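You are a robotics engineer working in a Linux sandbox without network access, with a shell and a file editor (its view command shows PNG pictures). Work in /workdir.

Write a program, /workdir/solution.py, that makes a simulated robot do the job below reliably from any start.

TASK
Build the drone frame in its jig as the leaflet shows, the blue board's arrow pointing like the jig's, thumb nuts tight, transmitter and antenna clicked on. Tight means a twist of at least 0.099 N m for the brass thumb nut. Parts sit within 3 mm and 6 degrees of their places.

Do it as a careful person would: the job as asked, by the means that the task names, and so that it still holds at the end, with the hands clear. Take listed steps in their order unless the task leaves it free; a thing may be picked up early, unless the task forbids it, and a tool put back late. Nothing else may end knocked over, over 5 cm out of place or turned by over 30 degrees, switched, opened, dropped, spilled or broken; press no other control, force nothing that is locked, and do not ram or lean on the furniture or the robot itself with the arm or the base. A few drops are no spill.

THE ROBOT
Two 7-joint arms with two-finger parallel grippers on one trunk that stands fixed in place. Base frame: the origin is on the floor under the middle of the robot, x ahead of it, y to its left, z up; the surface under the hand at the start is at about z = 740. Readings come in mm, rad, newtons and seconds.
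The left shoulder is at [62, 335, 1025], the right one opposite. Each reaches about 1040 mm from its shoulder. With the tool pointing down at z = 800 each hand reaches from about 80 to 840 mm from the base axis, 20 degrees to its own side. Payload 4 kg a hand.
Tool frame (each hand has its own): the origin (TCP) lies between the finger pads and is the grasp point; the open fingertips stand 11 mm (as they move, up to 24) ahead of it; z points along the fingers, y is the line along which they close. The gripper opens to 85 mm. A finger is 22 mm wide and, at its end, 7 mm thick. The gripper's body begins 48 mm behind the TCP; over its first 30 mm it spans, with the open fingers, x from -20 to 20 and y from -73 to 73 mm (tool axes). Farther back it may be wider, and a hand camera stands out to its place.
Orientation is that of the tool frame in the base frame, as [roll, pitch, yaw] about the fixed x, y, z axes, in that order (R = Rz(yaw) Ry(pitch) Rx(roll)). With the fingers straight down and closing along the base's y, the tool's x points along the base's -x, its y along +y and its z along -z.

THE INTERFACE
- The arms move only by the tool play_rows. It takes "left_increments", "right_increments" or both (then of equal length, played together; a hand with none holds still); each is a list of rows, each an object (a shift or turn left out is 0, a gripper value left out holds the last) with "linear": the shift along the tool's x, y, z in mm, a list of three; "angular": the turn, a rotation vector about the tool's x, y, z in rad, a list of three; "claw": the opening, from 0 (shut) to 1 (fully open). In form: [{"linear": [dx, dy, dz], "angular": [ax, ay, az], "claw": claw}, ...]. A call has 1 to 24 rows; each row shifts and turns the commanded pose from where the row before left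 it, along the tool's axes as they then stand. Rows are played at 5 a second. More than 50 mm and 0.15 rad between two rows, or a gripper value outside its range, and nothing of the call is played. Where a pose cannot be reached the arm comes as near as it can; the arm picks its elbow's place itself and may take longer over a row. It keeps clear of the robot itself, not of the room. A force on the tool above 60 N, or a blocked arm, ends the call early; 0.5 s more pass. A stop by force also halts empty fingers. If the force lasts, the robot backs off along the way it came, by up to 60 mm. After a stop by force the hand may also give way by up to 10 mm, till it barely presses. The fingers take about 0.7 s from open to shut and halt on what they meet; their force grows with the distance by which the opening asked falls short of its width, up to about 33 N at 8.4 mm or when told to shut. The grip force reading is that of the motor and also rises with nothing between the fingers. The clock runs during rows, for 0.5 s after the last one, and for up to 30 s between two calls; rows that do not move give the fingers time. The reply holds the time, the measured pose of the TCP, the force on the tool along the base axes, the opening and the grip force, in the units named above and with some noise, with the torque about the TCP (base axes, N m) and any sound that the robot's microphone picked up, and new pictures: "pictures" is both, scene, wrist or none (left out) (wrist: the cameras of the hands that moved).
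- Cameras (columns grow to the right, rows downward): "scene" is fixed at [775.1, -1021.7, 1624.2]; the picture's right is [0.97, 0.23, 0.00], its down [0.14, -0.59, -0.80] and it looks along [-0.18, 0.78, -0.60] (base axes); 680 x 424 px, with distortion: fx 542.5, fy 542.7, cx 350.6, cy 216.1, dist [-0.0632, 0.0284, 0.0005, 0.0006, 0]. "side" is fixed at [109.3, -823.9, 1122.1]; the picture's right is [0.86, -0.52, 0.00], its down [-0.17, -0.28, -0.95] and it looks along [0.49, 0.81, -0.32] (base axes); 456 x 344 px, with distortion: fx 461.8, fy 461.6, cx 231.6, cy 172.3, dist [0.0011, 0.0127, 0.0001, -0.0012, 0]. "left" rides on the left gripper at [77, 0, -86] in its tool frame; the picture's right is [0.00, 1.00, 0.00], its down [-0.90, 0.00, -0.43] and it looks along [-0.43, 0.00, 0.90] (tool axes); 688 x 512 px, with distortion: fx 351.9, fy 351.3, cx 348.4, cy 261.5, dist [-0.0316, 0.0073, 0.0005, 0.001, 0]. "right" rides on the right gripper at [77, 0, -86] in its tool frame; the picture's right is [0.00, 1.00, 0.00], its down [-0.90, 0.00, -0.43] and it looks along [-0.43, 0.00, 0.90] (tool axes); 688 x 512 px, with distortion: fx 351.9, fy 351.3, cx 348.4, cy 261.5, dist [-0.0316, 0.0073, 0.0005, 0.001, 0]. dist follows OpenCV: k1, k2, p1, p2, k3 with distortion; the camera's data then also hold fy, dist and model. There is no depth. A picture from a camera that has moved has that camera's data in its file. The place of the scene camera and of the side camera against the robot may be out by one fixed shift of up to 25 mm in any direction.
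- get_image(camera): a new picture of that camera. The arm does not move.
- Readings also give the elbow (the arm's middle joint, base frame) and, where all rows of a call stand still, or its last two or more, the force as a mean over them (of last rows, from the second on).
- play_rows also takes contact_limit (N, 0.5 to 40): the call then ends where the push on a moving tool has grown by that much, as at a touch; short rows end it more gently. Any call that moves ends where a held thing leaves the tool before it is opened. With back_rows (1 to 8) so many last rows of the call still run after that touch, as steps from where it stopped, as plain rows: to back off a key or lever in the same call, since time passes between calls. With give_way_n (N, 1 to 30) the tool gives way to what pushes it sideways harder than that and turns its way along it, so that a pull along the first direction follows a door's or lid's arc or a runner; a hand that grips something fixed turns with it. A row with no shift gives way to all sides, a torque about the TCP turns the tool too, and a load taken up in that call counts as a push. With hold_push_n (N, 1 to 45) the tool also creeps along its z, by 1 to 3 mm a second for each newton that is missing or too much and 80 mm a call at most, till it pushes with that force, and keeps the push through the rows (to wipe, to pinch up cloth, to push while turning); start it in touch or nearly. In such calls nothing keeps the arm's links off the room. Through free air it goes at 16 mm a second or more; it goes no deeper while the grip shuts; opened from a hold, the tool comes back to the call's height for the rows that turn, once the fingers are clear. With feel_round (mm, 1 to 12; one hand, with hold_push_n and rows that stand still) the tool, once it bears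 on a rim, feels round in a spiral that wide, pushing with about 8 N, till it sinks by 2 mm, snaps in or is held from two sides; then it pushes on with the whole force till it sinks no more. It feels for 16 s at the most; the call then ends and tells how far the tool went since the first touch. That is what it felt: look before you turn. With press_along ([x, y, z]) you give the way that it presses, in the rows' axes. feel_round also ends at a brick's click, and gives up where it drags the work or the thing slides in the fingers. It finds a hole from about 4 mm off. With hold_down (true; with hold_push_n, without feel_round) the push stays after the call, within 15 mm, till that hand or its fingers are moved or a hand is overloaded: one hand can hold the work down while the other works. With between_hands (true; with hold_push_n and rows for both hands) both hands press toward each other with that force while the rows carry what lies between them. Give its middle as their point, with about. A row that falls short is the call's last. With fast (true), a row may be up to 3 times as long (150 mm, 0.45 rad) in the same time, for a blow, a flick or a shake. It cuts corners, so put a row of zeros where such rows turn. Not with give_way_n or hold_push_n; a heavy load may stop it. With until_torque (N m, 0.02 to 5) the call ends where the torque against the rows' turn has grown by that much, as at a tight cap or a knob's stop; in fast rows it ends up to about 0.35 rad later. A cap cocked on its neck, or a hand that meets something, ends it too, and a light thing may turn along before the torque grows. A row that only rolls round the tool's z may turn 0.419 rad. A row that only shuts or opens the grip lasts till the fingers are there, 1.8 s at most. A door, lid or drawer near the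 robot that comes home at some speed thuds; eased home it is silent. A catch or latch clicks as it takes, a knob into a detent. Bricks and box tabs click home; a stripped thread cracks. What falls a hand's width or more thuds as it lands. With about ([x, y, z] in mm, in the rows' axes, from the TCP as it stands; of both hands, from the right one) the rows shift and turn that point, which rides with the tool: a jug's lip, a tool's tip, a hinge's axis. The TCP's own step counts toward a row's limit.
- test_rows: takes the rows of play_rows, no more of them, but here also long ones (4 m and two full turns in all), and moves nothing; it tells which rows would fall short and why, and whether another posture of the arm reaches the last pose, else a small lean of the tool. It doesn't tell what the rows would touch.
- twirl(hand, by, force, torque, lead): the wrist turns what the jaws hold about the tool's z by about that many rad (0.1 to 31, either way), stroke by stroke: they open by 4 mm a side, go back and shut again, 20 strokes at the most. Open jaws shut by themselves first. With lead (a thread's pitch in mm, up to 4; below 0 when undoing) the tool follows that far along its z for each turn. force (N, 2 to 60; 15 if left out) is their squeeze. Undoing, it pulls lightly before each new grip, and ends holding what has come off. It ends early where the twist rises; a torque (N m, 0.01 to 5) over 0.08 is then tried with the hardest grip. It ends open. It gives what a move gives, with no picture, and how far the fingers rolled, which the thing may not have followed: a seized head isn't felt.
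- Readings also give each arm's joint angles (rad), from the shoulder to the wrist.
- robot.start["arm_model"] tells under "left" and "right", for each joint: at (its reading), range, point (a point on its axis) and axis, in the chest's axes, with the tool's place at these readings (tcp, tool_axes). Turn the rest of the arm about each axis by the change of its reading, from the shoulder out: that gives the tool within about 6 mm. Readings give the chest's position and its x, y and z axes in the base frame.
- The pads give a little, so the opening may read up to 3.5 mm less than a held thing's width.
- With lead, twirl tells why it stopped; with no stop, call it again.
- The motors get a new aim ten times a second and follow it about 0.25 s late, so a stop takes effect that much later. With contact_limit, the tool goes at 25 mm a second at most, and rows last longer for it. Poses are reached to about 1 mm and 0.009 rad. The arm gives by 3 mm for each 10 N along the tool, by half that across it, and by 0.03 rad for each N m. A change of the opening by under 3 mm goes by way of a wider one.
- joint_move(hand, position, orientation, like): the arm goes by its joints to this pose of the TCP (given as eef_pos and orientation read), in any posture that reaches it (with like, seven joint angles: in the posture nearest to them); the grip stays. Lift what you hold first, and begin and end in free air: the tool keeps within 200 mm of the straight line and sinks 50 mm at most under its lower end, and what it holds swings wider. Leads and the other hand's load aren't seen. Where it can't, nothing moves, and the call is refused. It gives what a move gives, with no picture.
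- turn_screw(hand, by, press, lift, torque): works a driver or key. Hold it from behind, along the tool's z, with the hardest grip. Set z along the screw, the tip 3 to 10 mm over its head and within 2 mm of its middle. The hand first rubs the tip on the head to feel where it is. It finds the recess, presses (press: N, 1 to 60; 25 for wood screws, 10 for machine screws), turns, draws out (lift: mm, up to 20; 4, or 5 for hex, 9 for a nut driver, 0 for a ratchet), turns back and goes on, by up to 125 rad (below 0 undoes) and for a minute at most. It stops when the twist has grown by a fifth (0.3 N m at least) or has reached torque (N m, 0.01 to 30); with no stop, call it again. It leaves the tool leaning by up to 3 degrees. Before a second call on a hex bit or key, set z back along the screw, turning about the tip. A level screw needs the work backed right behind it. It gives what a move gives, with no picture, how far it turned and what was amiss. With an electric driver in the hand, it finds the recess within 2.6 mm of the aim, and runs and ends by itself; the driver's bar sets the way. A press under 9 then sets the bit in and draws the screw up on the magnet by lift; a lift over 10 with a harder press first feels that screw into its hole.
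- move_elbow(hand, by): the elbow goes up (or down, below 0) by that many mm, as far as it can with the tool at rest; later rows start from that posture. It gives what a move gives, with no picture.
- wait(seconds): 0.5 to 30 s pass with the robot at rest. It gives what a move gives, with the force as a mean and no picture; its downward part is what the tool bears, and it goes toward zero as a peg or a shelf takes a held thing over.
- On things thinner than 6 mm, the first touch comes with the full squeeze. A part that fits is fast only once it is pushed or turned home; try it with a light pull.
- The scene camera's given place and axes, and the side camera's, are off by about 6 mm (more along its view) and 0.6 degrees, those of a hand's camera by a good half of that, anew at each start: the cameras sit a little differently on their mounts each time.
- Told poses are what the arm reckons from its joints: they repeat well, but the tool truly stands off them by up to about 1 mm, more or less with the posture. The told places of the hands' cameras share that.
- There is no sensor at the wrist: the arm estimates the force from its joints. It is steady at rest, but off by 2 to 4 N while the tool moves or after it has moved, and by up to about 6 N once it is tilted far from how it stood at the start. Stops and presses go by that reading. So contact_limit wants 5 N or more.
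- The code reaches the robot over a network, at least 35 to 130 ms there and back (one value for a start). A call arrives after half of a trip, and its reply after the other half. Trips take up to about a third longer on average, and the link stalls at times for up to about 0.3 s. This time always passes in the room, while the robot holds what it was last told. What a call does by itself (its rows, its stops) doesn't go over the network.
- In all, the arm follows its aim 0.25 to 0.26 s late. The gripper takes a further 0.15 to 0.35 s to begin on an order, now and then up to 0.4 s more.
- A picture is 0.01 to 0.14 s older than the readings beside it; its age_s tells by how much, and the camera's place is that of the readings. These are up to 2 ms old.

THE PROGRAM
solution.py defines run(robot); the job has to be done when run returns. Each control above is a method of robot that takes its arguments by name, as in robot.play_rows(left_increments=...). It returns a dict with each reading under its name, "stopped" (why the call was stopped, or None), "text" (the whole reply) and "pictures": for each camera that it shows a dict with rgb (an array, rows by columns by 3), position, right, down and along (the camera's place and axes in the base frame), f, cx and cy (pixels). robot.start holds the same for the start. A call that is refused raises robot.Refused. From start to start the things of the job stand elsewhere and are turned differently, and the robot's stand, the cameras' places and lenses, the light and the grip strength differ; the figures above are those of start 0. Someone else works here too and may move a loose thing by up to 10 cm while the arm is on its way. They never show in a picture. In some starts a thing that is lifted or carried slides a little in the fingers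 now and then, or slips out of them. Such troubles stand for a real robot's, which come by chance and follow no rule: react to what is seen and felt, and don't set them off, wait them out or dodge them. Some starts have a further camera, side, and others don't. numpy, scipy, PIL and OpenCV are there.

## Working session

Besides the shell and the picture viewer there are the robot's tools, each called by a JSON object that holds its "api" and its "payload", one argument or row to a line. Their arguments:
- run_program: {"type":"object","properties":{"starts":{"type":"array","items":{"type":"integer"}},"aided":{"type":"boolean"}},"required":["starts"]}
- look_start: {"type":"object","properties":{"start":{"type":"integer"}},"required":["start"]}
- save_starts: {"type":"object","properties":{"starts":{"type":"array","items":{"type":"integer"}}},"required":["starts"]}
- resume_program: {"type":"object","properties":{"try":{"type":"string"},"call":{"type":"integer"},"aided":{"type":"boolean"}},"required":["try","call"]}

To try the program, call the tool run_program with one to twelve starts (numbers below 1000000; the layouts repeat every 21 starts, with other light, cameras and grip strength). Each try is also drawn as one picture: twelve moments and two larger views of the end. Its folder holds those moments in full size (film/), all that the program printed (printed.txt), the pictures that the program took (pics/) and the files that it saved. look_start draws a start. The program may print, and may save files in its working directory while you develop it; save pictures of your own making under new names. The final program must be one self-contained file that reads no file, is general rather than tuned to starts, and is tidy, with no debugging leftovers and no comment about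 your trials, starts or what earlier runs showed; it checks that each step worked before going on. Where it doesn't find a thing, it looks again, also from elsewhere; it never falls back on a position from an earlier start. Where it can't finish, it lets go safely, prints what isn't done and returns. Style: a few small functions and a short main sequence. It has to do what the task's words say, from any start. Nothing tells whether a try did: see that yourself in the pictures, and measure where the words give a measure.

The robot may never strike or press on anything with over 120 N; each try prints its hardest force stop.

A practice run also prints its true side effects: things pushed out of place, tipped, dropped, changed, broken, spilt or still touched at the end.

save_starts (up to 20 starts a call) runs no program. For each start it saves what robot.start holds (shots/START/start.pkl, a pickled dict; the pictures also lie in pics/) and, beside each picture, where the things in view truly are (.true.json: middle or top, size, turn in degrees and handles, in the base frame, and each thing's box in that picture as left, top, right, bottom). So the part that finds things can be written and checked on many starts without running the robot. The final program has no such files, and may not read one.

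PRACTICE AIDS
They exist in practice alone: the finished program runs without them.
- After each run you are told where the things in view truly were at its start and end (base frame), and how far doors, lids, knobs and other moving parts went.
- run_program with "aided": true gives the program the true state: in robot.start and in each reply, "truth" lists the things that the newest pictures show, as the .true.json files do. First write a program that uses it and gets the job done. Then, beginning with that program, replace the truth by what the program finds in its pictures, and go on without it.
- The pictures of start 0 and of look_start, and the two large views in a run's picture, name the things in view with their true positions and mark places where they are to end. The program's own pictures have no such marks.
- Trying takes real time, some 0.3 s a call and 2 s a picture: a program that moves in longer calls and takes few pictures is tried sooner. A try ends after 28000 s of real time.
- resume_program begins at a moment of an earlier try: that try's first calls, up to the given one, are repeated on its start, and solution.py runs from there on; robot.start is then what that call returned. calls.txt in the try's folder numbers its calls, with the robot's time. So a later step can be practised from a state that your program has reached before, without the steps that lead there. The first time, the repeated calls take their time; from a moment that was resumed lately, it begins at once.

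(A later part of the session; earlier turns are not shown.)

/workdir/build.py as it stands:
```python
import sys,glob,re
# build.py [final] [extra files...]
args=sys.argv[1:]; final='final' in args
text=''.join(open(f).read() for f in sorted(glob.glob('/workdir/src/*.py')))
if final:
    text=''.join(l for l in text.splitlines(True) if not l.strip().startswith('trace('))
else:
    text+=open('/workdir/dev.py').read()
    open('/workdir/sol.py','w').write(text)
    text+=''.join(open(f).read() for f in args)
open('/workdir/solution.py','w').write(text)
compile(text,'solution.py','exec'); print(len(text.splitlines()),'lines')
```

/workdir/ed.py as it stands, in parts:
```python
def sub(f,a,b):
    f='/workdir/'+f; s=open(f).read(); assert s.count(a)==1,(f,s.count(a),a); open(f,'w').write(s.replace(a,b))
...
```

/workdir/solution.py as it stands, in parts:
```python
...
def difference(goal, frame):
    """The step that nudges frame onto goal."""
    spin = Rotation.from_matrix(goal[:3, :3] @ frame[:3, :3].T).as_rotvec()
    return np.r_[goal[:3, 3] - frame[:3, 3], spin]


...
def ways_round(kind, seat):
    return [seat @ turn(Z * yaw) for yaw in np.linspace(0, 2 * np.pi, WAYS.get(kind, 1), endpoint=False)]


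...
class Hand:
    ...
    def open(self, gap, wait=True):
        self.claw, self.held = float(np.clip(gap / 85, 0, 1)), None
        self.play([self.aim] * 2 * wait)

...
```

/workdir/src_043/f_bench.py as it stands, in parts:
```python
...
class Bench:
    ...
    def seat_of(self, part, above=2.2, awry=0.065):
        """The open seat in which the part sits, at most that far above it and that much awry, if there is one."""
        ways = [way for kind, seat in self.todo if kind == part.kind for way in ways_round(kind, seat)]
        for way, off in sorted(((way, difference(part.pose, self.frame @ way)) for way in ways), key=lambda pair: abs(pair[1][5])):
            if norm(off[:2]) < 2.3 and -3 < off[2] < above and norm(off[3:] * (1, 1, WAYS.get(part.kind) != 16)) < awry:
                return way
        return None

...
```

{"api": "resume_program", "payload": {
  "try": "043_start228",
  "call": 81
}}

```text
start 228: the program ran to its end; ended at 276 s after 124 calls; force stops 0; side effects: none; picture: runs/045_start228/film.png
truly, at the start (base frame, mm): bottom plate middle [495.0, 96.0, 765.0], turned -91.0 degrees; middle plate middle [761.0, 112.0, 765.0], turned 98.0 degrees; top plate middle [747.0, 156.0, 754.0], turned -94.0 degrees; orange motor arm middle [412.0, -66.0, 757.0], turned 6.0 degrees; orange motor arm middle [668.0, -297.0, 757.0], turned -86.0 degrees; silver motor arm middle [580.0, -286.0, 757.0], turned -51.0 degrees; silver motor arm middle [772.0, -297.0, 757.0], turned -78.0 degrees; purple spacer middle [448.0, -416.0, 755.0], turned -151.0 degrees; purple spacer middle [769.0, -475.0, 763.0], turned 117.0 degrees; purple spacer middle [712.0, -360.0, 755.0], turned -108.0 degrees; purple spacer middle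 [508.0, -276.0, 755.0], turned -84.0 degrees; red speed controller middle [496.0, 365.0, 754.0], turned -102.0 degrees; blue flight controller middle [461.0, 259.0, 744.0], turned -36.0 degrees; orange camera middle [833.0, 299.0, 750.0], turned 106.0 degrees; brass thumb nut middle [582.0, -520.0, 745.0], turned 162.0 degrees; brass thumb nut middle [742.0, -168.0, 754.0], turned -154.0 degrees
truly, at the end (base frame, mm): bottom plate middle [638.0, -50.0, 789.0], turned -90.0 degrees; middle plate middle [761.0, 112.0, 765.0], turned 98.0 degrees; top plate middle [747.0, 156.0, 754.0], turned -94.0 degrees; orange motor arm middle [691.0, -119.0, 784.0], turned -40.0 degrees; orange motor arm middle [585.0, -118.0, 784.0], turned -140.0 degrees; silver motor arm middle [580.0, -286.0, 757.0], turned -51.0 degrees; silver motor arm middle [772.0, -297.0, 757.0], turned -78.0 degrees; purple spacer middle [448.0, -416.0, 755.0], turned -151.0 degrees; purple spacer middle [769.0, -475.0, 763.0], turned 117.0 degrees; purple spacer middle [712.0, -360.0, 755.0], turned -108.0 degrees; purple spacer middle [508.0, -276.0, 755.0], turned -84.0 degrees; red speed controller middle [496.0, 365.0, 754.0], turned -102.0 degrees; blue flight controller middle [461.0, 259.0, 744.0], turned -36.0 degrees; orange camera middle [833.0, 299.0, 750.0], turned 106.0 degrees; brass thumb nut middle [582.0, -520.0, 745.0], turned 162.0 degrees; brass thumb nut middle [444.0, -326.0, 745.0], turned -132.0 degrees
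```

```bash
cd /workdir; G='contact_limit.: 12|grasped|TROUBLE|held|seated' W=200 ./lg 045_start228; cp -r src src_046; python build.py final; cp solution.py final_046.py; python - <<'E'
import ast,re
s=open('solution.py').read()
print('trace' in s, 'open(' in re.sub(r'\.open\(|def open\(','',s), max(map(len,s.splitlines())))
E
python -m pyflakes solution.py 2>/dev/null | head; sed -n 1,25p solution.py
```

```text
122.2 . l 6 {cl: 12} [670.20 -84.50 785.10 y6.3 l1.0,-11.4] g27.1 F[-1.0, -1.9, 0.3]
126.0 grasped [-0.0, -0.0, 0.42]
133.5 held (-0.11 -0.12 -0.18 -0.00 0.06 0.01) 0.39
152.7 . r 6 {cl: 12} [743.00 -167.60 783.80 y-22.6 l-0.1,-0.1] g27.1 F[0.3, 2.6, 1.0]
156.5 grasped [0.32, 0.0, 0.32]
162.3 held (-0.26 -0.02 0.00 -0.01 0.05 0.00) 0.63
178.6 . r 6 {cl: 12} [494.20 54.70 782.40 y89.3 l0.0,0.2] g56.8 F[-0.3, 0.5, 0.4]
182.7 grasped [0.53, -0.0, 0.44]
186.8 held (0.24 0.23 0.09 -0.05 0.01 0.34) 0.63
189.0 held (-0.05 -0.00 -0.04 -0.02 -0.12 -0.01) 0.62
200.9 seated bottom plate (0.14 0.31 -0.35 -0.01 -0.01 -0.10) 0.69
212.5 . r 6 {cl: 12} [382.70 -69.00 772.20 y6.0 l0.0,0.0] g23.2 F[-0.6, 1.9, 1.8]
216.7 grasped [0.02, -0.0, 1.27]
221.3 held (0.07 -0.07 -0.08 0.23 -0.03 -0.10) 0.60
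223.4 held (-0.00 0.00 0.02 0.07 -0.01 -0.01) 0.61
235.4 seated orange arm (-0.42 0.52 -0.46 0.12 -0.13 0.02) 0.63
247.3 . r 6 {cl: 12} [666.00 -266.80 771.60 y93.8 l-0.2,0.2] g23.7 F[0.2, 0.5, 0.8]
251.1 grasped [0.17, 0.0, 1.48]
255.0 held (0.36 0.00 0.31 0.05 -0.02 0.19) 0.49
256.9 held (-0.01 -0.01 0.06 0.02 -0.01 -0.01) 0.51
271.1 seated orange arm (-0.38 0.27 -0.15 -0.01 0.35 -0.23) 0.72
1685 lines
False False 131
"""Builds the drone frame in its jig, step by step as the leaflet shows.

Every part has a small solid model. Parts are found by their colours in the hand cameras' pictures and
located by fitting the model's edges. Poses are 4 x 4 matrices; lengths are in mm, angles in rad.
"""
import re
from collections import Counter, namedtuple
from contextlib import contextmanager, suppress
from functools import cache, cached_property
from itertools import product

import cv2
import numpy as np
from scipy.linalg import block_diag
from scipy.spatial.transform import Rotation

X, Y, Z = np.eye(3)
RANDOM = np.random.default_rng(0)


class Failed(Exception):
    """A step did not work, but may be tried again."""


class Lost(Exception):
```

```bash
cd /workdir; G='grasped' ./lg 043_start228 0 390; awk 'length>128{print FILENAME": "FNR": "length}' src/*.py; awk 'length>130' solution.py
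```

```text
152.7 grasped [-0.39, -0.0, 0.04]
204.5 grasped [-0.42, 0.0, 0.11]
230.8 grasped [0.73, -0.0, 0.43]
258.3 grasped [0.37, 0.0, 1.23]
290.1 grasped [0.96, 0.0, 1.61]
324.6 grasped [-0.26, -0.0, 1.05]
361.1 grasped [0.14, -0.0, 1.54]
src/d_finding.py: 168: 130
src/f_bench.py: 66: 131
src/g_planning.py: 114: 131
src/i_parting.py: 44: 144
        for way, off in sorted(((way, difference(part.pose, self.frame @ way)) for way in ways), key=lambda pair: abs(pair[1][5])):
```

```bash
cd /workdir; python - <<'E'
from ed import *
sub('src/f_bench.py','''        ways = [way for kind, seat in self.todo if kind == part.kind for way in ways_round(kind, seat)]
        for way, off in sorted(((way, difference(part.pose, self.frame @ way)) for way in ways), key=lambda pair: abs(pair[1][5])):
''','''        ways = [(way, difference(part.pose, self.frame @ way))
                for kind, seat in self.todo if kind == part.kind for way in ways_round(kind, seat)]
        for way, off in sorted(ways, key=lambda pair: abs(pair[1][5])):
''')
E
rm -rf src_046; cp -r src src_046; python build.py final; cp solution.py final_046.py; python -c "
import runpy; g=runpy.run_path('solution.py'); print(g['run'])"; df -h /workdir | tail -1
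```

```text
1686 lines
<function run at 0x7fdad7dee480>
/dev/vda        252G   17G   65G  21% /
```

{"api": "run_program", "payload": {
  "starts": [232,233,236,238,241,230,231,234,235,237,239,240]
}}

```text
start 232: the program ran to its end; ended at 3153 s after 1862 calls; force stops 0; side effects: none; picture: runs/046_start232/film.png
truly, at the start (base frame, mm): bottom plate middle [382.0, 196.0, 765.0], turned -47.0 degrees; middle plate middle [633.0, 220.0, 765.0], turned 23.0 degrees; top plate middle [659.0, 241.0, 754.0], turned -78.0 degrees; orange motor arm middle [401.0, 36.0, 757.0], turned 100.0 degrees; orange motor arm middle [548.0, -324.0, 757.0], turned 26.0 degrees; silver motor arm middle [388.0, -102.0, 757.0], turned -22.0 degrees; silver motor arm middle [652.0, -283.0, 757.0], turned -83.0 degrees; purple spacer middle [402.0, -316.0, 755.0], turned -159.0 degrees; purple spacer middle [710.0, -278.0, 755.0], turned -41.0 degrees; purple spacer middle [671.0, -373.0, 755.0], turned -116.0 degrees; purple spacer middle [625.0, -444.0, 763.0], turned 15.0 degrees; red speed controller middle [469.0, 373.0, 754.0], turned -88.0 degrees; blue flight controller middle [749.0, 93.0, 744.0], turned -64.0 degrees; orange camera middle [793.0, 185.0, 750.0], turned 8.0 degrees; brass thumb nut middle [638.0, -56.0, 754.0], turned -69.0 degrees; brass thumb nut middle [397.0, -210.0, 745.0], turned -46.0 degrees
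truly, at the end (base frame, mm): bottom plate middle [588.0, -50.0, 789.0], turned -90.0 degrees; middle plate middle [376.0, -45.0, 753.0], turned 61.0 degrees; top plate middle [397.0, 18.0, 742.0], turned -89.0 degrees; orange motor arm middle [641.0, -118.0, 784.0], turned -40.0 degrees; orange motor arm middle [535.0, -118.0, 784.0], turned -140.0 degrees; silver motor arm middle [641.0, 19.0, 784.0], turned 40.0 degrees; silver motor arm middle [535.0, 19.0, 784.0], turned 140.0 degrees; purple spacer middle [402.0, -316.0, 755.0], turned -159.0 degrees; purple spacer middle [710.0, -278.0, 755.0], turned -41.0 degrees; purple spacer middle [671.0, -373.0, 755.0], turned -116.0 degrees; purple spacer middle [625.0, -444.0, 763.0], turned 15.0 degrees; red speed controller middle [469.0, 373.0, 754.0], turned -88.0 degrees; blue flight controller middle [749.0, 93.0, 744.0], turned -64.0 degrees; orange camera middle [793.0, 185.0, 750.0], turned 8.0 degrees; brass thumb nut middle [444.0, -325.0, 745.0], turned -66.0 degrees; brass thumb nut middle [397.0, -210.0, 745.0], turned -46.0 degrees
Not finished: it makes no headway. Still to fit: middle plate, transmitter, red board, blue board, spacer, spacer, spacer, spacer, camera, top plate, nut, nut, nut, nut, antenna

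start 233: the program ran to its end; ended at 2768 s after 1310 calls; force stops 0; side effects: none; picture: runs/046_start233/film.png
truly, at the start (base frame, mm): bottom plate middle [452.0, 237.0, 770.0], turned 2.0 degrees; middle plate middle [677.0, 336.0, 764.0], turned -163.0 degrees; top plate middle [722.0, 372.0, 754.0], turned -91.0 degrees; orange motor arm middle [606.0, -320.0, 757.0], turned -180.0 degrees; orange motor arm middle [463.0, 103.0, 757.0], turned 91.0 degrees; silver motor arm middle [611.0, -119.0, 757.0], turned -94.0 degrees; silver motor arm middle [788.0, -167.0, 757.0], turned -6.0 degrees; purple spacer middle [526.0, -270.0, 755.0], turned 9.0 degrees; purple spacer middle [616.0, -232.0, 763.0], turned -147.0 degrees; purple spacer middle [336.0, -163.0, 755.0], turned 170.0 degrees; purple spacer middle [669.0, -55.0, 755.0], turned 61.0 degrees; red speed controller middle [460.0, 493.0, 754.0], turned -89.0 degrees; blue flight controller middle [722.0, 474.0, 744.0], turned -157.0 degrees; orange camera middle [371.0, 389.0, 750.0], turned 101.0 degrees; brass thumb nut middle [445.0, -26.0, 745.0], turned -102.0 degrees; brass thumb nut middle [421.0, -86.0, 745.0], turned 153.0 degrees
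truly, at the end (base frame, mm): bottom plate middle [638.0, 101.0, 789.0], turned 90.0 degrees; middle plate middle [637.0, 101.0, 783.0], turned -90.0 degrees; top plate middle [638.0, 101.0, 805.0], turned -90.0 degrees; orange motor arm middle [586.0, 31.0, 784.0], turned -139.0 degrees; orange motor arm middle [690.0, 32.0, 784.0], turned -40.0 degrees; silver motor arm middle [690.0, 170.0, 784.0], turned 41.0 degrees; silver motor arm middle [586.0, 170.0, 784.0], turned 140.0 degrees; purple spacer middle [617.0, 143.0, 789.0], turned 116.0 degrees; purple spacer middle [659.0, 143.0, 789.0], turned -113.0 degrees; purple spacer middle [617.0, 59.0, 789.0], turned -179.0 degrees; purple spacer middle [659.0, 59.0, 789.0], turned 78.0 degrees; red speed controller middle [638.0, 101.0, 777.0], turned -90.0 degrees; blue flight controller middle [638.0, 101.0, 785.0], turned -90.0 degrees; orange camera middle [638.0, 46.0, 784.0], turned -89.0 degrees; brass thumb nut middle [659.0, 143.0, 811.0], turned -29.0 degrees; brass thumb nut middle [617.0, 143.0, 811.0], turned -134.0 degrees
The frame is built.

start 236: the program ran to its end; ended at 3439 s after 1745 calls; force stops 3, the hardest at 60 N; side effects: none; picture: runs/046_start236/film.png
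truly, at the start (base frame, mm): bottom plate middle [499.0, 244.0, 772.0], turned 38.0 degrees; middle plate middle [716.0, 281.0, 765.0], turned 104.0 degrees; top plate middle [716.0, 330.0, 754.0], turned -89.0 degrees; orange motor arm middle [611.0, -172.0, 757.0], turned 93.0 degrees; orange motor arm middle [381.0, 59.0, 757.0], turned 54.0 degrees; silver motor arm middle [414.0, -95.0, 757.0], turned -17.0 degrees; silver motor arm middle [690.0, -160.0, 757.0], turned -97.0 degrees; purple spacer middle [407.0, -232.0, 755.0], turned 18.0 degrees; purple spacer middle [496.0, -399.0, 755.0], turned -95.0 degrees; purple spacer middle [350.0, -202.0, 755.0], turned -137.0 degrees; purple spacer middle [627.0, -298.0, 763.0], turned 112.0 degrees; red speed controller middle [574.0, 460.0, 754.0], turned -99.0 degrees; blue flight controller middle [833.0, 414.0, 744.0], turned -115.0 degrees; orange camera middle [345.0, 344.0, 750.0], turned -16.0 degrees; brass thumb nut middle [765.0, -377.0, 745.0], turned -13.0 degrees; brass thumb nut middle [785.0, -182.0, 745.0], turned 91.0 degrees
truly, at the end (base frame, mm): bottom plate middle [638.0, 50.0, 789.0], turned -90.0 degrees; middle plate middle [638.0, 51.0, 783.0], turned -90.0 degrees; top plate middle [638.0, 51.0, 805.0], turned -90.0 degrees; orange motor arm middle [691.0, -17.0, 784.0], turned -39.0 degrees; orange motor arm middle [586.0, -19.0, 784.0], turned -139.0 degrees; silver motor arm middle [584.0, 118.0, 784.0], turned 141.0 degrees; silver motor arm middle [690.0, 120.0, 784.0], turned 41.0 degrees; purple spacer middle [659.0, 93.0, 789.0], turned 65.0 degrees; purple spacer middle [617.0, 9.0, 789.0], turned -70.0 degrees; purple spacer middle [616.0, 92.0, 789.0], turned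 -109.0 degrees; purple spacer middle [659.0, 9.0, 789.0], turned 135.0 degrees; red speed controller middle [638.0, 51.0, 777.0], turned -90.0 degrees; blue flight controller middle [638.0, 51.0, 785.0], turned -90.0 degrees; orange camera middle [638.0, -4.0, 784.0], turned -90.0 degrees; brass thumb nut middle [617.0, 8.0, 811.0], turned -69.0 degrees; brass thumb nut middle [617.0, 92.0, 811.0], turned 38.0 degrees
The frame is built.

start 238: the program ran to its end; ended at 2603 s after 1558 calls; force stops 4, the hardest at 60 N; side effects: none; picture: runs/046_start238/film.png
truly, at the start (base frame, mm): bottom plate middle [455.0, 236.0, 765.0], turned 84.0 degrees; middle plate middle [724.0, 339.0, 764.0], turned -18.0 degrees; top plate middle [764.0, 332.0, 754.0], turned -103.0 degrees; orange motor arm middle [352.0, -297.0, 757.0], turned 54.0 degrees; orange motor arm middle [653.0, -112.0, 757.0], turned -45.0 degrees; silver motor arm middle [694.0, -377.0, 757.0], turned 20.0 degrees; silver motor arm middle [426.0, -1.0, 757.0], turned 141.0 degrees; purple spacer middle [720.0, -304.0, 763.0], turned 3.0 degrees; purple spacer middle [582.0, -339.0, 755.0], turned -134.0 degrees; purple spacer middle [496.0, -131.0, 755.0], turned 89.0 degrees; purple spacer middle [447.0, -213.0, 755.0], turned 162.0 degrees; red speed controller middle [523.0, 498.0, 754.0], turned -113.0 degrees; blue flight controller middle [722.0, 233.0, 749.0], turned -165.0 degrees; orange camera middle [838.0, 484.0, 750.0], turned -7.0 degrees; brass thumb nut middle [488.0, -340.0, 745.0], turned 120.0 degrees; brass thumb nut middle [733.0, -215.0, 747.0], turned 43.0 degrees
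truly, at the end (base frame, mm): bottom plate middle [638.0, 101.0, 789.0], turned -90.0 degrees; middle plate middle [402.0, 134.0, 753.0], turned 72.0 degrees; top plate middle [438.0, 233.0, 742.0], turned -9.0 degrees; orange motor arm middle [586.0, 31.0, 784.0], turned -139.0 degrees; orange motor arm middle [691.0, 32.0, 784.0], turned -39.0 degrees; silver motor arm middle [585.0, 169.0, 784.0], turned 140.0 degrees; silver motor arm middle [691.0, 169.0, 784.0], turned 40.0 degrees; purple spacer middle [720.0, -304.0, 763.0], turned 3.0 degrees; purple spacer middle [582.0, -339.0, 755.0], turned -134.0 degrees; purple spacer middle [496.0, -131.0, 755.0], turned 89.0 degrees; purple spacer middle [447.0, -213.0, 755.0], turned 162.0 degrees; red speed controller middle [523.0, 498.0, 754.0], turned -113.0 degrees; blue flight controller middle [394.0, 350.0, 744.0], turned -113.0 degrees; orange camera middle [838.0, 484.0, 750.0], turned -7.0 degrees; brass thumb nut middle [488.0, -340.0, 745.0], turned 120.0 degrees; brass thumb nut middle [733.0, -215.0, 747.0], turned 43.0 degrees
Not finished: no top plate is to be found. Still to fit: middle plate, transmitter, red board, blue board, spacer, spacer, spacer, spacer, camera, top plate, nut, nut, nut, nut, antenna

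start 241: the program ran to its end; ended at 2200 s after 973 calls; force stops 0; side effects: none; picture: runs/046_start241/film.png
truly, at the start (base frame, mm): bottom plate middle [389.0, 275.0, 777.0], turned -158.0 degrees; middle plate middle [585.0, 260.0, 765.0], turned -164.0 degrees; top plate middle [599.0, 308.0, 754.0], turned -81.0 degrees; orange motor arm middle [392.0, 35.0, 757.0], turned 114.0 degrees; orange motor arm middle [464.0, -179.0, 757.0], turned 0.0 degrees; silver motor arm middle [692.0, -157.0, 757.0], turned -52.0 degrees; silver motor arm middle [865.0, -249.0, 757.0], turned -153.0 degrees; purple spacer middle [635.0, -292.0, 763.0], turned -154.0 degrees; purple spacer middle [556.0, -174.0, 755.0], turned 149.0 degrees; purple spacer middle [479.0, -9.0, 755.0], turned 59.0 degrees; purple spacer middle [731.0, -416.0, 755.0], turned 135.0 degrees; red speed controller middle [589.0, 423.0, 754.0], turned -98.0 degrees; blue flight controller middle [983.0, 415.0, 744.0], turned 124.0 degrees; orange camera middle [812.0, 335.0, 750.0], turned -102.0 degrees; brass thumb nut middle [618.0, -125.0, 745.0], turned 90.0 degrees; brass thumb nut middle [771.0, -308.0, 745.0], turned 44.0 degrees
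truly, at the end (base frame, mm): bottom plate middle [638.0, 50.0, 789.0], turned -90.0 degrees; middle plate middle [638.0, 51.0, 783.0], turned -90.0 degrees; top plate middle [638.0, 50.0, 805.0], turned -90.0 degrees; orange motor arm middle [691.0, -17.0, 784.0], turned -39.0 degrees; orange motor arm middle [586.0, -18.0, 784.0], turned -140.0 degrees; silver motor arm middle [690.0, 120.0, 784.0], turned 41.0 degrees; silver motor arm middle [585.0, 119.0, 784.0], turned 141.0 degrees; purple spacer middle [617.0, 92.0, 789.0], turned -114.0 degrees; purple spacer middle [659.0, 93.0, 789.0], turned 137.0 degrees; purple spacer middle [659.0, 8.0, 789.0], turned 47.0 degrees; purple spacer middle [617.0, 8.0, 789.0], turned 162.0 degrees; red speed controller middle [638.0, 51.0, 777.0], turned -89.0 degrees; blue flight controller middle [638.0, 51.0, 785.0], turned -90.0 degrees; orange camera middle [638.0, -4.0, 784.0], turned -90.0 degrees; brass thumb nut middle [659.0, 8.0, 811.0], turned 60.0 degrees; brass thumb nut middle [617.0, 92.0, 811.0], turned 54.0 degrees
The frame is built.

start 230: the program ran to its end; ended at 2455 s after 1161 calls; force stops 0; side effects: none; picture: runs/046_start230/film.png
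truly, at the start (base frame, mm): bottom plate middle [385.0, 259.0, 765.0], turned -34.0 degrees; middle plate middle [652.0, 315.0, 765.0], turned -155.0 degrees; top plate middle [653.0, 325.0, 754.0], turned -82.0 degrees; orange motor arm middle [399.0, -46.0, 757.0], turned 0.0 degrees; orange motor arm middle [719.0, -142.0, 757.0], turned 0.0 degrees; silver motor arm middle [600.0, -141.0, 757.0], turned -75.0 degrees; silver motor arm middle [420.0, 47.0, 757.0], turned 49.0 degrees; purple spacer middle [655.0, -356.0, 755.0], turned 130.0 degrees; purple spacer middle [820.0, -160.0, 755.0], turned -105.0 degrees; purple spacer middle [745.0, -340.0, 755.0], turned 120.0 degrees; purple spacer middle [573.0, -45.0, 755.0], turned 137.0 degrees; red speed controller middle [449.0, 507.0, 754.0], turned -86.0 degrees; blue flight controller middle [675.0, 466.0, 744.0], turned 94.0 degrees; orange camera middle [794.0, 370.0, 750.0], turned 168.0 degrees; brass thumb nut middle [807.0, -326.0, 745.0], turned 88.0 degrees; brass thumb nut middle [752.0, -80.0, 745.0], turned -101.0 degrees
truly, at the end (base frame, mm): bottom plate middle [638.0, 100.0, 789.0], turned -90.0 degrees; middle plate middle [638.0, 100.0, 783.0], turned -90.0 degrees; top plate middle [638.0, 100.0, 805.0], turned 90.0 degrees; orange motor arm middle [586.0, 31.0, 784.0], turned -139.0 degrees; orange motor arm middle [690.0, 30.0, 784.0], turned -41.0 degrees; silver motor arm middle [585.0, 168.0, 784.0], turned 141.0 degrees; silver motor arm middle [691.0, 168.0, 784.0], turned 39.0 degrees; purple spacer middle [617.0, 58.0, 789.0], turned -165.0 degrees; purple spacer middle [659.0, 142.0, 789.0], turned -78.0 degrees; purple spacer middle [617.0, 142.0, 789.0], turned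 159.0 degrees; purple spacer middle [659.0, 58.0, 789.0], turned 131.0 degrees; red speed controller middle [638.0, 100.0, 777.0], turned -90.0 degrees; blue flight controller middle [638.0, 100.0, 785.0], turned -90.0 degrees; orange camera middle [638.0, 46.0, 784.0], turned -89.0 degrees; brass thumb nut middle [617.0, 58.0, 811.0], turned -31.0 degrees; brass thumb nut middle [659.0, 58.0, 811.0], turned -6.0 degrees
The frame is built.

start 231: the program ran to its end; ended at 1815 s after 803 calls; force stops 0; side effects: none; picture: runs/046_start231/film.png
truly, at the start (base frame, mm): bottom plate middle [419.0, 146.0, 770.0], turned -169.0 degrees; middle plate middle [455.0, 264.0, 751.0], turned 174.0 degrees; top plate middle [673.0, 354.0, 754.0], turned -92.0 degrees; orange motor arm middle [515.0, -140.0, 757.0], turned -88.0 degrees; orange motor arm middle [595.0, -118.0, 757.0], turned -120.0 degrees; silver motor arm middle [362.0, -96.0, 757.0], turned -68.0 degrees; silver motor arm middle [688.0, -138.0, 757.0], turned -92.0 degrees; purple spacer middle [654.0, -377.0, 755.0], turned -144.0 degrees; purple spacer middle [792.0, -128.0, 755.0], turned 69.0 degrees; purple spacer middle [455.0, -277.0, 763.0], turned -1.0 degrees; purple spacer middle [670.0, 25.0, 764.0], turned -99.0 degrees; red speed controller middle [508.0, 450.0, 754.0], turned -72.0 degrees; blue flight controller middle [342.0, 458.0, 744.0], turned -177.0 degrees; orange camera middle [787.0, 472.0, 750.0], turned -151.0 degrees; brass thumb nut middle [760.0, -348.0, 745.0], turned -49.0 degrees; brass thumb nut middle [352.0, -318.0, 745.0], turned 34.0 degrees
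truly, at the end (base frame, mm): bottom plate middle [588.0, 100.0, 789.0], turned -90.0 degrees; middle plate middle [588.0, 100.0, 783.0], turned -90.0 degrees; top plate middle [588.0, 100.0, 805.0], turned 90.0 degrees; orange motor arm middle [535.0, 32.0, 784.0], turned -140.0 degrees; orange motor arm middle [639.0, 30.0, 784.0], turned -41.0 degrees; silver motor arm middle [537.0, 169.0, 784.0], turned 138.0 degrees; silver motor arm middle [640.0, 169.0, 784.0], turned 41.0 degrees; purple spacer middle [566.0, 58.0, 789.0], turned -102.0 degrees; purple spacer middle [609.0, 142.0, 789.0], turned 134.0 degrees; purple spacer middle [567.0, 142.0, 789.0], turned 45.0 degrees; purple spacer middle [608.0, 58.0, 789.0], turned -31.0 degrees; red speed controller middle [588.0, 100.0, 777.0], turned -91.0 degrees; blue flight controller middle [588.0, 100.0, 785.0], turned -90.0 degrees; orange camera middle [587.0, 46.0, 784.0], turned -91.0 degrees; brass thumb nut middle [567.0, 58.0, 811.0], turned -47.0 degrees; brass thumb nut middle [567.0, 142.0, 811.0], turned 55.0 degrees
The frame is built.

start 234: the program ran to its end; ended at 2005 s after 877 calls; force stops 0; side effects: none; picture: runs/046_start234/film.png
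truly, at the start (base frame, mm): bottom plate middle [398.0, 135.0, 770.0], turned -28.0 degrees; middle plate middle [394.0, 369.0, 751.0], turned -99.0 degrees; top plate middle [721.0, 332.0, 754.0], turned -97.0 degrees; orange motor arm middle [655.0, -123.0, 757.0], turned -116.0 degrees; orange motor arm middle [317.0, -49.0, 757.0], turned 44.0 degrees; silver motor arm middle [363.0, -210.0, 757.0], turned 51.0 degrees; silver motor arm middle [743.0, 179.0, 757.0], turned 95.0 degrees; purple spacer middle [813.0, -210.0, 755.0], turned 94.0 degrees; purple spacer middle [481.0, -374.0, 755.0], turned -69.0 degrees; purple spacer middle [665.0, 14.0, 764.0], turned -8.0 degrees; purple spacer middle [443.0, -221.0, 755.0], turned -3.0 degrees; red speed controller middle [446.0, 490.0, 754.0], turned -88.0 degrees; blue flight controller middle [760.0, 515.0, 744.0], turned 72.0 degrees; orange camera middle [683.0, 495.0, 750.0], turned -172.0 degrees; brass thumb nut middle [687.0, -308.0, 753.0], turned -61.0 degrees; brass thumb nut middle [745.0, -132.0, 745.0], turned -53.0 degrees
truly, at the end (base frame, mm): bottom plate middle [588.0, 100.0, 789.0], turned 90.0 degrees; middle plate middle [588.0, 100.0, 783.0], turned -90.0 degrees; top plate middle [588.0, 100.0, 805.0], turned -91.0 degrees; orange motor arm middle [639.0, 31.0, 784.0], turned -41.0 degrees; orange motor arm middle [536.0, 31.0, 784.0], turned -139.0 degrees; silver motor arm middle [536.0, 168.0, 784.0], turned 140.0 degrees; silver motor arm middle [641.0, 168.0, 784.0], turned 39.0 degrees; purple spacer middle [567.0, 142.0, 789.0], turned 125.0 degrees; purple spacer middle [566.0, 58.0, 789.0], turned -21.0 degrees; purple spacer middle [608.0, 58.0, 789.0], turned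 27.0 degrees; purple spacer middle [609.0, 142.0, 789.0], turned 45.0 degrees; red speed controller middle [587.0, 100.0, 777.0], turned -91.0 degrees; blue flight controller middle [588.0, 100.0, 785.0], turned -91.0 degrees; orange camera middle [587.0, 46.0, 784.0], turned -91.0 degrees; brass thumb nut middle [567.0, 142.0, 811.0], turned -101.0 degrees; brass thumb nut middle [609.0, 142.0, 811.0], turned 29.0 degrees
The frame is built.

start 235: the program ran to its end; ended at 1746 s after 754 calls; force stops 0; side effects: none; picture: runs/046_start235/film.png
truly, at the start (base frame, mm): bottom plate middle [398.0, 44.0, 765.0], turned 76.0 degrees; middle plate middle [511.0, 206.0, 763.0], turned 100.0 degrees; top plate middle [672.0, 200.0, 754.0], turned -91.0 degrees; orange motor arm middle [460.0, -238.0, 757.0], turned 27.0 degrees; orange motor arm middle [556.0, -523.0, 757.0], turned -153.0 degrees; silver motor arm middle [590.0, -266.0, 757.0], turned 75.0 degrees; silver motor arm middle [665.0, -290.0, 757.0], turned -95.0 degrees; purple spacer middle [321.0, -441.0, 755.0], turned 142.0 degrees; purple spacer middle [372.0, -398.0, 755.0], turned 4.0 degrees; purple spacer middle [528.0, -325.0, 755.0], turned 158.0 degrees; purple spacer middle [499.0, -319.0, 755.0], turned -102.0 degrees; red speed controller middle [581.0, 376.0, 754.0], turned -85.0 degrees; blue flight controller middle [863.0, 284.0, 744.0], turned -62.0 degrees; orange camera middle [750.0, 227.0, 750.0], turned 11.0 degrees; brass thumb nut middle [741.0, -202.0, 745.0], turned 7.0 degrees; brass thumb nut middle [810.0, -410.0, 745.0], turned -19.0 degrees
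truly, at the end (base frame, mm): bottom plate middle [588.0, -50.0, 789.0], turned 90.0 degrees; middle plate middle [588.0, -50.0, 783.0], turned -90.0 degrees; top plate middle [588.0, -50.0, 805.0], turned -90.0 degrees; orange motor arm middle [640.0, -118.0, 784.0], turned -40.0 degrees; orange motor arm middle [536.0, -119.0, 784.0], turned -140.0 degrees; silver motor arm middle [641.0, 19.0, 784.0], turned 40.0 degrees; silver motor arm middle [535.0, 18.0, 784.0], turned 141.0 degrees; purple spacer middle [567.0, -92.0, 789.0], turned 179.0 degrees; purple spacer middle [567.0, -8.0, 789.0], turned 47.0 degrees; purple spacer middle [609.0, -92.0, 789.0], turned -179.0 degrees; purple spacer middle [609.0, -8.0, 789.0], turned -94.0 degrees; red speed controller middle [588.0, -50.0, 777.0], turned 0.0 degrees; blue flight controller middle [588.0, -50.0, 785.0], turned -90.0 degrees; orange camera middle [588.0, -105.0, 784.0], turned -90.0 degrees; brass thumb nut middle [567.0, -8.0, 811.0], turned -29.0 degrees; brass thumb nut middle [567.0, -92.0, 811.0], turned 13.0 degrees
The frame is built.

start 237: the program ran to its end; ended at 1811 s after 785 calls; force stops 0; side effects: none; picture: runs/046_start237/film.png
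truly, at the start (base frame, mm): bottom plate middle [426.0, 128.0, 771.0], turned -95.0 degrees; middle plate middle [546.0, 166.0, 763.0], turned 102.0 degrees; top plate middle [672.0, 144.0, 754.0], turned -90.0 degrees; orange motor arm middle [688.0, -262.0, 757.0], turned -111.0 degrees; orange motor arm middle [400.0, -153.0, 757.0], turned 26.0 degrees; silver motor arm middle [430.0, -64.0, 757.0], turned -9.0 degrees; silver motor arm middle [765.0, -252.0, 757.0], turned 93.0 degrees; purple spacer middle [631.0, -172.0, 764.0], turned -14.0 degrees; purple spacer middle [491.0, -145.0, 755.0], turned -150.0 degrees; purple spacer middle [795.0, -368.0, 755.0], turned 16.0 degrees; purple spacer middle [515.0, -294.0, 755.0], turned -101.0 degrees; red speed controller middle [549.0, 313.0, 754.0], turned -91.0 degrees; blue flight controller middle [740.0, 338.0, 744.0], turned -78.0 degrees; orange camera middle [959.0, 233.0, 750.0], turned -35.0 degrees; brass thumb nut middle [513.0, -399.0, 753.0], turned 76.0 degrees; brass thumb nut middle [724.0, -519.0, 745.0], turned -37.0 degrees
truly, at the end (base frame, mm): bottom plate middle [638.0, -50.0, 789.0], turned -90.0 degrees; middle plate middle [638.0, -49.0, 783.0], turned -90.0 degrees; top plate middle [638.0, -49.0, 805.0], turned -90.0 degrees; orange motor arm middle [691.0, -117.0, 784.0], turned -38.0 degrees; orange motor arm middle [586.0, -119.0, 784.0], turned -139.0 degrees; silver motor arm middle [689.0, 20.0, 784.0], turned 41.0 degrees; silver motor arm middle [584.0, 18.0, 784.0], turned 141.0 degrees; purple spacer middle [659.0, -91.0, 789.0], turned -5.0 degrees; purple spacer middle [659.0, -7.0, 789.0], turned 176.0 degrees; purple spacer middle [617.0, -92.0, 789.0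], turned 32.0 degrees; purple spacer middle [617.0, -8.0, 789.0], turned -88.0 degrees; red speed controller middle [638.0, -49.0, 777.0], turned -90.0 degrees; blue flight controller middle [637.0, -49.0, 785.0], turned -90.0 degrees; orange camera middle [638.0, -103.0, 784.0], turned -90.0 degrees; brass thumb nut middle [659.0, -8.0, 811.0], turned 25.0 degrees; brass thumb nut middle [617.0, -92.0, 811.0], turned -76.0 degrees
The frame is built.

start 239: the program did not end by itself; ended at 182 s after 107 calls; force stops 0; side effects: none; picture: runs/046_start239/film.png
truly, at the start (base frame, mm): bottom plate middle [449.0, 143.0, 765.0], turned 120.0 degrees; middle plate middle [641.0, 379.0, 765.0], turned 26.0 degrees; top plate middle [694.0, 333.0, 754.0], turned -110.0 degrees; orange motor arm middle [481.0, -124.0, 757.0], turned 95.0 degrees; orange motor arm middle [831.0, -209.0, 757.0], turned 61.0 degrees; silver motor arm middle [613.0, -111.0, 757.0], turned -95.0 degrees; silver motor arm middle [733.0, -78.0, 757.0], turned -175.0 degrees; purple spacer middle [636.0, -288.0, 764.0], turned 85.0 degrees; purple spacer middle [419.0, -60.0, 755.0], turned 140.0 degrees; purple spacer middle [675.0, -358.0, 755.0], turned 21.0 degrees; purple spacer middle [683.0, -144.0, 755.0], turned -87.0 degrees; red speed controller middle [503.0, 507.0, 754.0], turned -93.0 degrees; blue flight controller middle [689.0, 226.0, 752.0], turned -65.0 degrees; orange camera middle [862.0, 451.0, 750.0], turned 41.0 degrees; brass thumb nut middle [621.0, -343.0, 745.0], turned 77.0 degrees; brass thumb nut middle [800.0, -25.0, 745.0], turned -152.0 degrees
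truly, at the end (base frame, mm): bottom plate middle [449.0, 143.0, 765.0], turned 120.0 degrees; middle plate middle [641.0, 379.0, 765.0], turned 26.0 degrees; top plate middle [694.0, 333.0, 754.0], turned -110.0 degrees; orange motor arm middle [481.0, -124.0, 757.0], turned 95.0 degrees; orange motor arm middle [831.0, -209.0, 757.0], turned 61.0 degrees; silver motor arm middle [613.0, -111.0, 757.0], turned -95.0 degrees; silver motor arm middle [733.0, -78.0, 757.0], turned -175.0 degrees; purple spacer middle [636.0, -288.0, 764.0], turned 85.0 degrees; purple spacer middle [419.0, -60.0, 755.0], turned 140.0 degrees; purple spacer middle [675.0, -358.0, 755.0], turned 21.0 degrees; purple spacer middle [683.0, -144.0, 755.0], turned -87.0 degrees; red speed controller middle [503.0, 507.0, 754.0], turned -93.0 degrees; blue flight controller middle [757.0, 199.0, 757.0], turned 128.0 degrees; orange camera middle [862.0, 451.0, 750.0], turned 41.0 degrees; brass thumb nut middle [621.0, -343.0, 745.0], turned 77.0 degrees; brass thumb nut middle [800.0, -25.0, 745.0], turned -152.0 degrees

start 240: the program ran to its end; ended at 1764 s after 765 calls; force stops 0; side effects: none; picture: runs/046_start240/film.png
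truly, at the start (base frame, mm): bottom plate middle [398.0, 321.0, 773.0], turned -163.0 degrees; middle plate middle [731.0, 417.0, 758.0], turned 177.0 degrees; top plate middle [650.0, 341.0, 754.0], turned -89.0 degrees; orange motor arm middle [275.0, -226.0, 757.0], turned -125.0 degrees; orange motor arm middle [377.0, 83.0, 757.0], turned 70.0 degrees; silver motor arm middle [336.0, -53.0, 757.0], turned 16.0 degrees; silver motor arm middle [639.0, -115.0, 757.0], turned -133.0 degrees; purple spacer middle [758.0, -182.0, 755.0], turned -153.0 degrees; purple spacer middle [834.0, -144.0, 755.0], turned 59.0 degrees; purple spacer middle [544.0, -191.0, 755.0], turned -34.0 degrees; purple spacer middle [385.0, -115.0, 755.0], turned -141.0 degrees; red speed controller middle [485.0, 453.0, 754.0], turned -80.0 degrees; blue flight controller middle [326.0, 424.0, 744.0], turned -46.0 degrees; orange camera middle [825.0, 502.0, 750.0], turned -116.0 degrees; brass thumb nut middle [551.0, -57.0, 745.0], turned 145.0 degrees; brass thumb nut middle [653.0, -305.0, 753.0], turned -109.0 degrees
truly, at the end (base frame, mm): bottom plate middle [588.0, 101.0, 789.0], turned -90.0 degrees; middle plate middle [588.0, 101.0, 783.0], turned -90.0 degrees; top plate middle [587.0, 100.0, 805.0], turned -90.0 degrees; orange motor arm middle [535.0, 32.0, 784.0], turned -140.0 degrees; orange motor arm middle [641.0, 33.0, 784.0], turned -39.0 degrees; silver motor arm middle [535.0, 169.0, 784.0], turned 140.0 degrees; silver motor arm middle [640.0, 169.0, 784.0], turned 40.0 degrees; purple spacer middle [567.0, 143.0, 789.0], turned -113.0 degrees; purple spacer middle [567.0, 59.0, 789.0], turned -180.0 degrees; purple spacer middle [609.0, 58.0, 789.0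], turned 0.0 degrees; purple spacer middle [609.0, 143.0, 789.0], turned -114.0 degrees; red speed controller middle [588.0, 100.0, 777.0], turned -90.0 degrees; blue flight controller middle [588.0, 101.0, 785.0], turned -90.0 degrees; orange camera middle [588.0, 46.0, 784.0], turned -90.0 degrees; brass thumb nut middle [609.0, 59.0, 811.0], turned -119.0 degrees; brass thumb nut middle [567.0, 59.0, 811.0], turned -120.0 degrees
The frame is built.
```

```bash
cd /workdir; ls -la --time-style=full-iso runs/046_start239 runs/046_start240 runs/046_start235| cut -c20-; cat runs/046_start239/printed.txt; tail -32 runs/046_start239/calls.txt; ls -la --time-style=full-iso runs/046_start239/pics | tail -12 | cut -c20-; free -m; dmesg 2>/dev/null | tail -5; cat /sys/fs/cgroup/memory.max /sys/fs/cgroup/memory.events /sys/fs/cgroup/memory.peak 2>/dev/null
```

```text
t agent    4096 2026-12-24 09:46:53.365484825 +0000 .
t agent    4096 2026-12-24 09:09:25.665585767 +0000 ..
t agent   16502 1970-01-01 00:00:00.000000000 +0000 calls.txt
t agent    4096 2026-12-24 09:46:53.249484830 +0000 film
t agent 1500399 1970-01-01 00:00:00.000000000 +0000 film.png
t agent   12288 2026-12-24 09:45:51.400903477 +0000 pics
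t agent      20 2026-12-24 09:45:57.037487355 +0000 printed.txt
t agent   87442 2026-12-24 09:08:28.412451498 +0000 solution.py



t agent    4096 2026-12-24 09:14:18.741572605 +0000 .
t agent    4096 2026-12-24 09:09:25.665585767 +0000 ..
t agent    2175 1970-01-01 00:00:00.000000000 +0000 calls.txt
t agent    4096 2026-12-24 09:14:17.941572641 +0000 film
t agent 1634147 1970-01-01 00:00:00.000000000 +0000 film.png
t agent    4096 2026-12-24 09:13:41.880058533 +0000 pics
t agent       0 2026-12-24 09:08:53.709217718 +0000 printed.txt
t agent   87442 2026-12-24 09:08:53.104269380 +0000 solution.py



t agent    4096 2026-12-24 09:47:06.045484256 +0000 .
t agent    4096 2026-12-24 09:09:25.665585767 +0000 ..
t agent   16752 1970-01-01 00:00:00.000000000 +0000 calls.txt
t agent    4096 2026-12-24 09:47:05.961484259 +0000 film
t agent 1567251 1970-01-01 00:00:00.000000000 +0000 film.png
t agent   12288 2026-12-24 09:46:06.298406562 +0000 pics
t agent      20 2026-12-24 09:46:19.953486326 +0000 printed.txt
t agent   87442 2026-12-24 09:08:29.053810473 +0000 solution.py
76 111.4 s play_rows
77 111.5 s get_image
78 115.2 s play_rows
79 116.0 s play_rows
80 116.0 s get_image
81 147.5 s play_rows
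82 148.3 s play_rows
83 148.4 s get_image
84 150.6 s play_rows
85 151.4 s play_rows
86 151.5 s get_image
87 153.2 s play_rows
88 155.0 s play_rows
89 155.8 s play_rows
90 156.6 s play_rows
91 158.3 s play_rows
92 160.4 s play_rows
93 162.9 s play_rows
94 164.3 s play_rows
95 167.1 s play_rows
96 167.8 s play_rows
97 167.9 s get_image
98 169.2 s play_rows
99 169.9 s play_rows
100 170.1 s get_image
101 171.5 s play_rows
102 172.3 s play_rows
103 172.4 s get_image
104 173.6 s play_rows
105 174.4 s play_rows
106 174.5 s get_image
107 182.2 s play_rows
agent    269 1970-01-01 00:00:00.000000000 +0000 100_left.json
agent 387403 1970-01-01 00:00:00.000000000 +0000 100_left.png
agent    273 1970-01-01 00:00:00.000000000 +0000 103_left.json
agent 358989 1970-01-01 00:00:00.000000000 +0000 103_left.png
agent    274 1970-01-01 00:00:00.000000000 +0000 116_left.json
agent 384507 1970-01-01 00:00:00.000000000 +0000 116_left.png
agent    273 1970-01-01 00:00:00.000000000 +0000 119_left.json
agent 379666 1970-01-01 00:00:00.000000000 +0000 119_left.png
agent    271 1970-01-01 00:00:00.000000000 +0000 122_left.json
agent 382772 1970-01-01 00:00:00.000000000 +0000 122_left.png
agent    274 1970-01-01 00:00:00.000000000 +0000 126_left.json
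agent 391760 1970-01-01 00:00:00.000000000 +0000 126_left.png
               total        used        free      shared  buff/cache   available
Mem:            3984         411        3286          13         546        3573
Swap:              0           0           0
```

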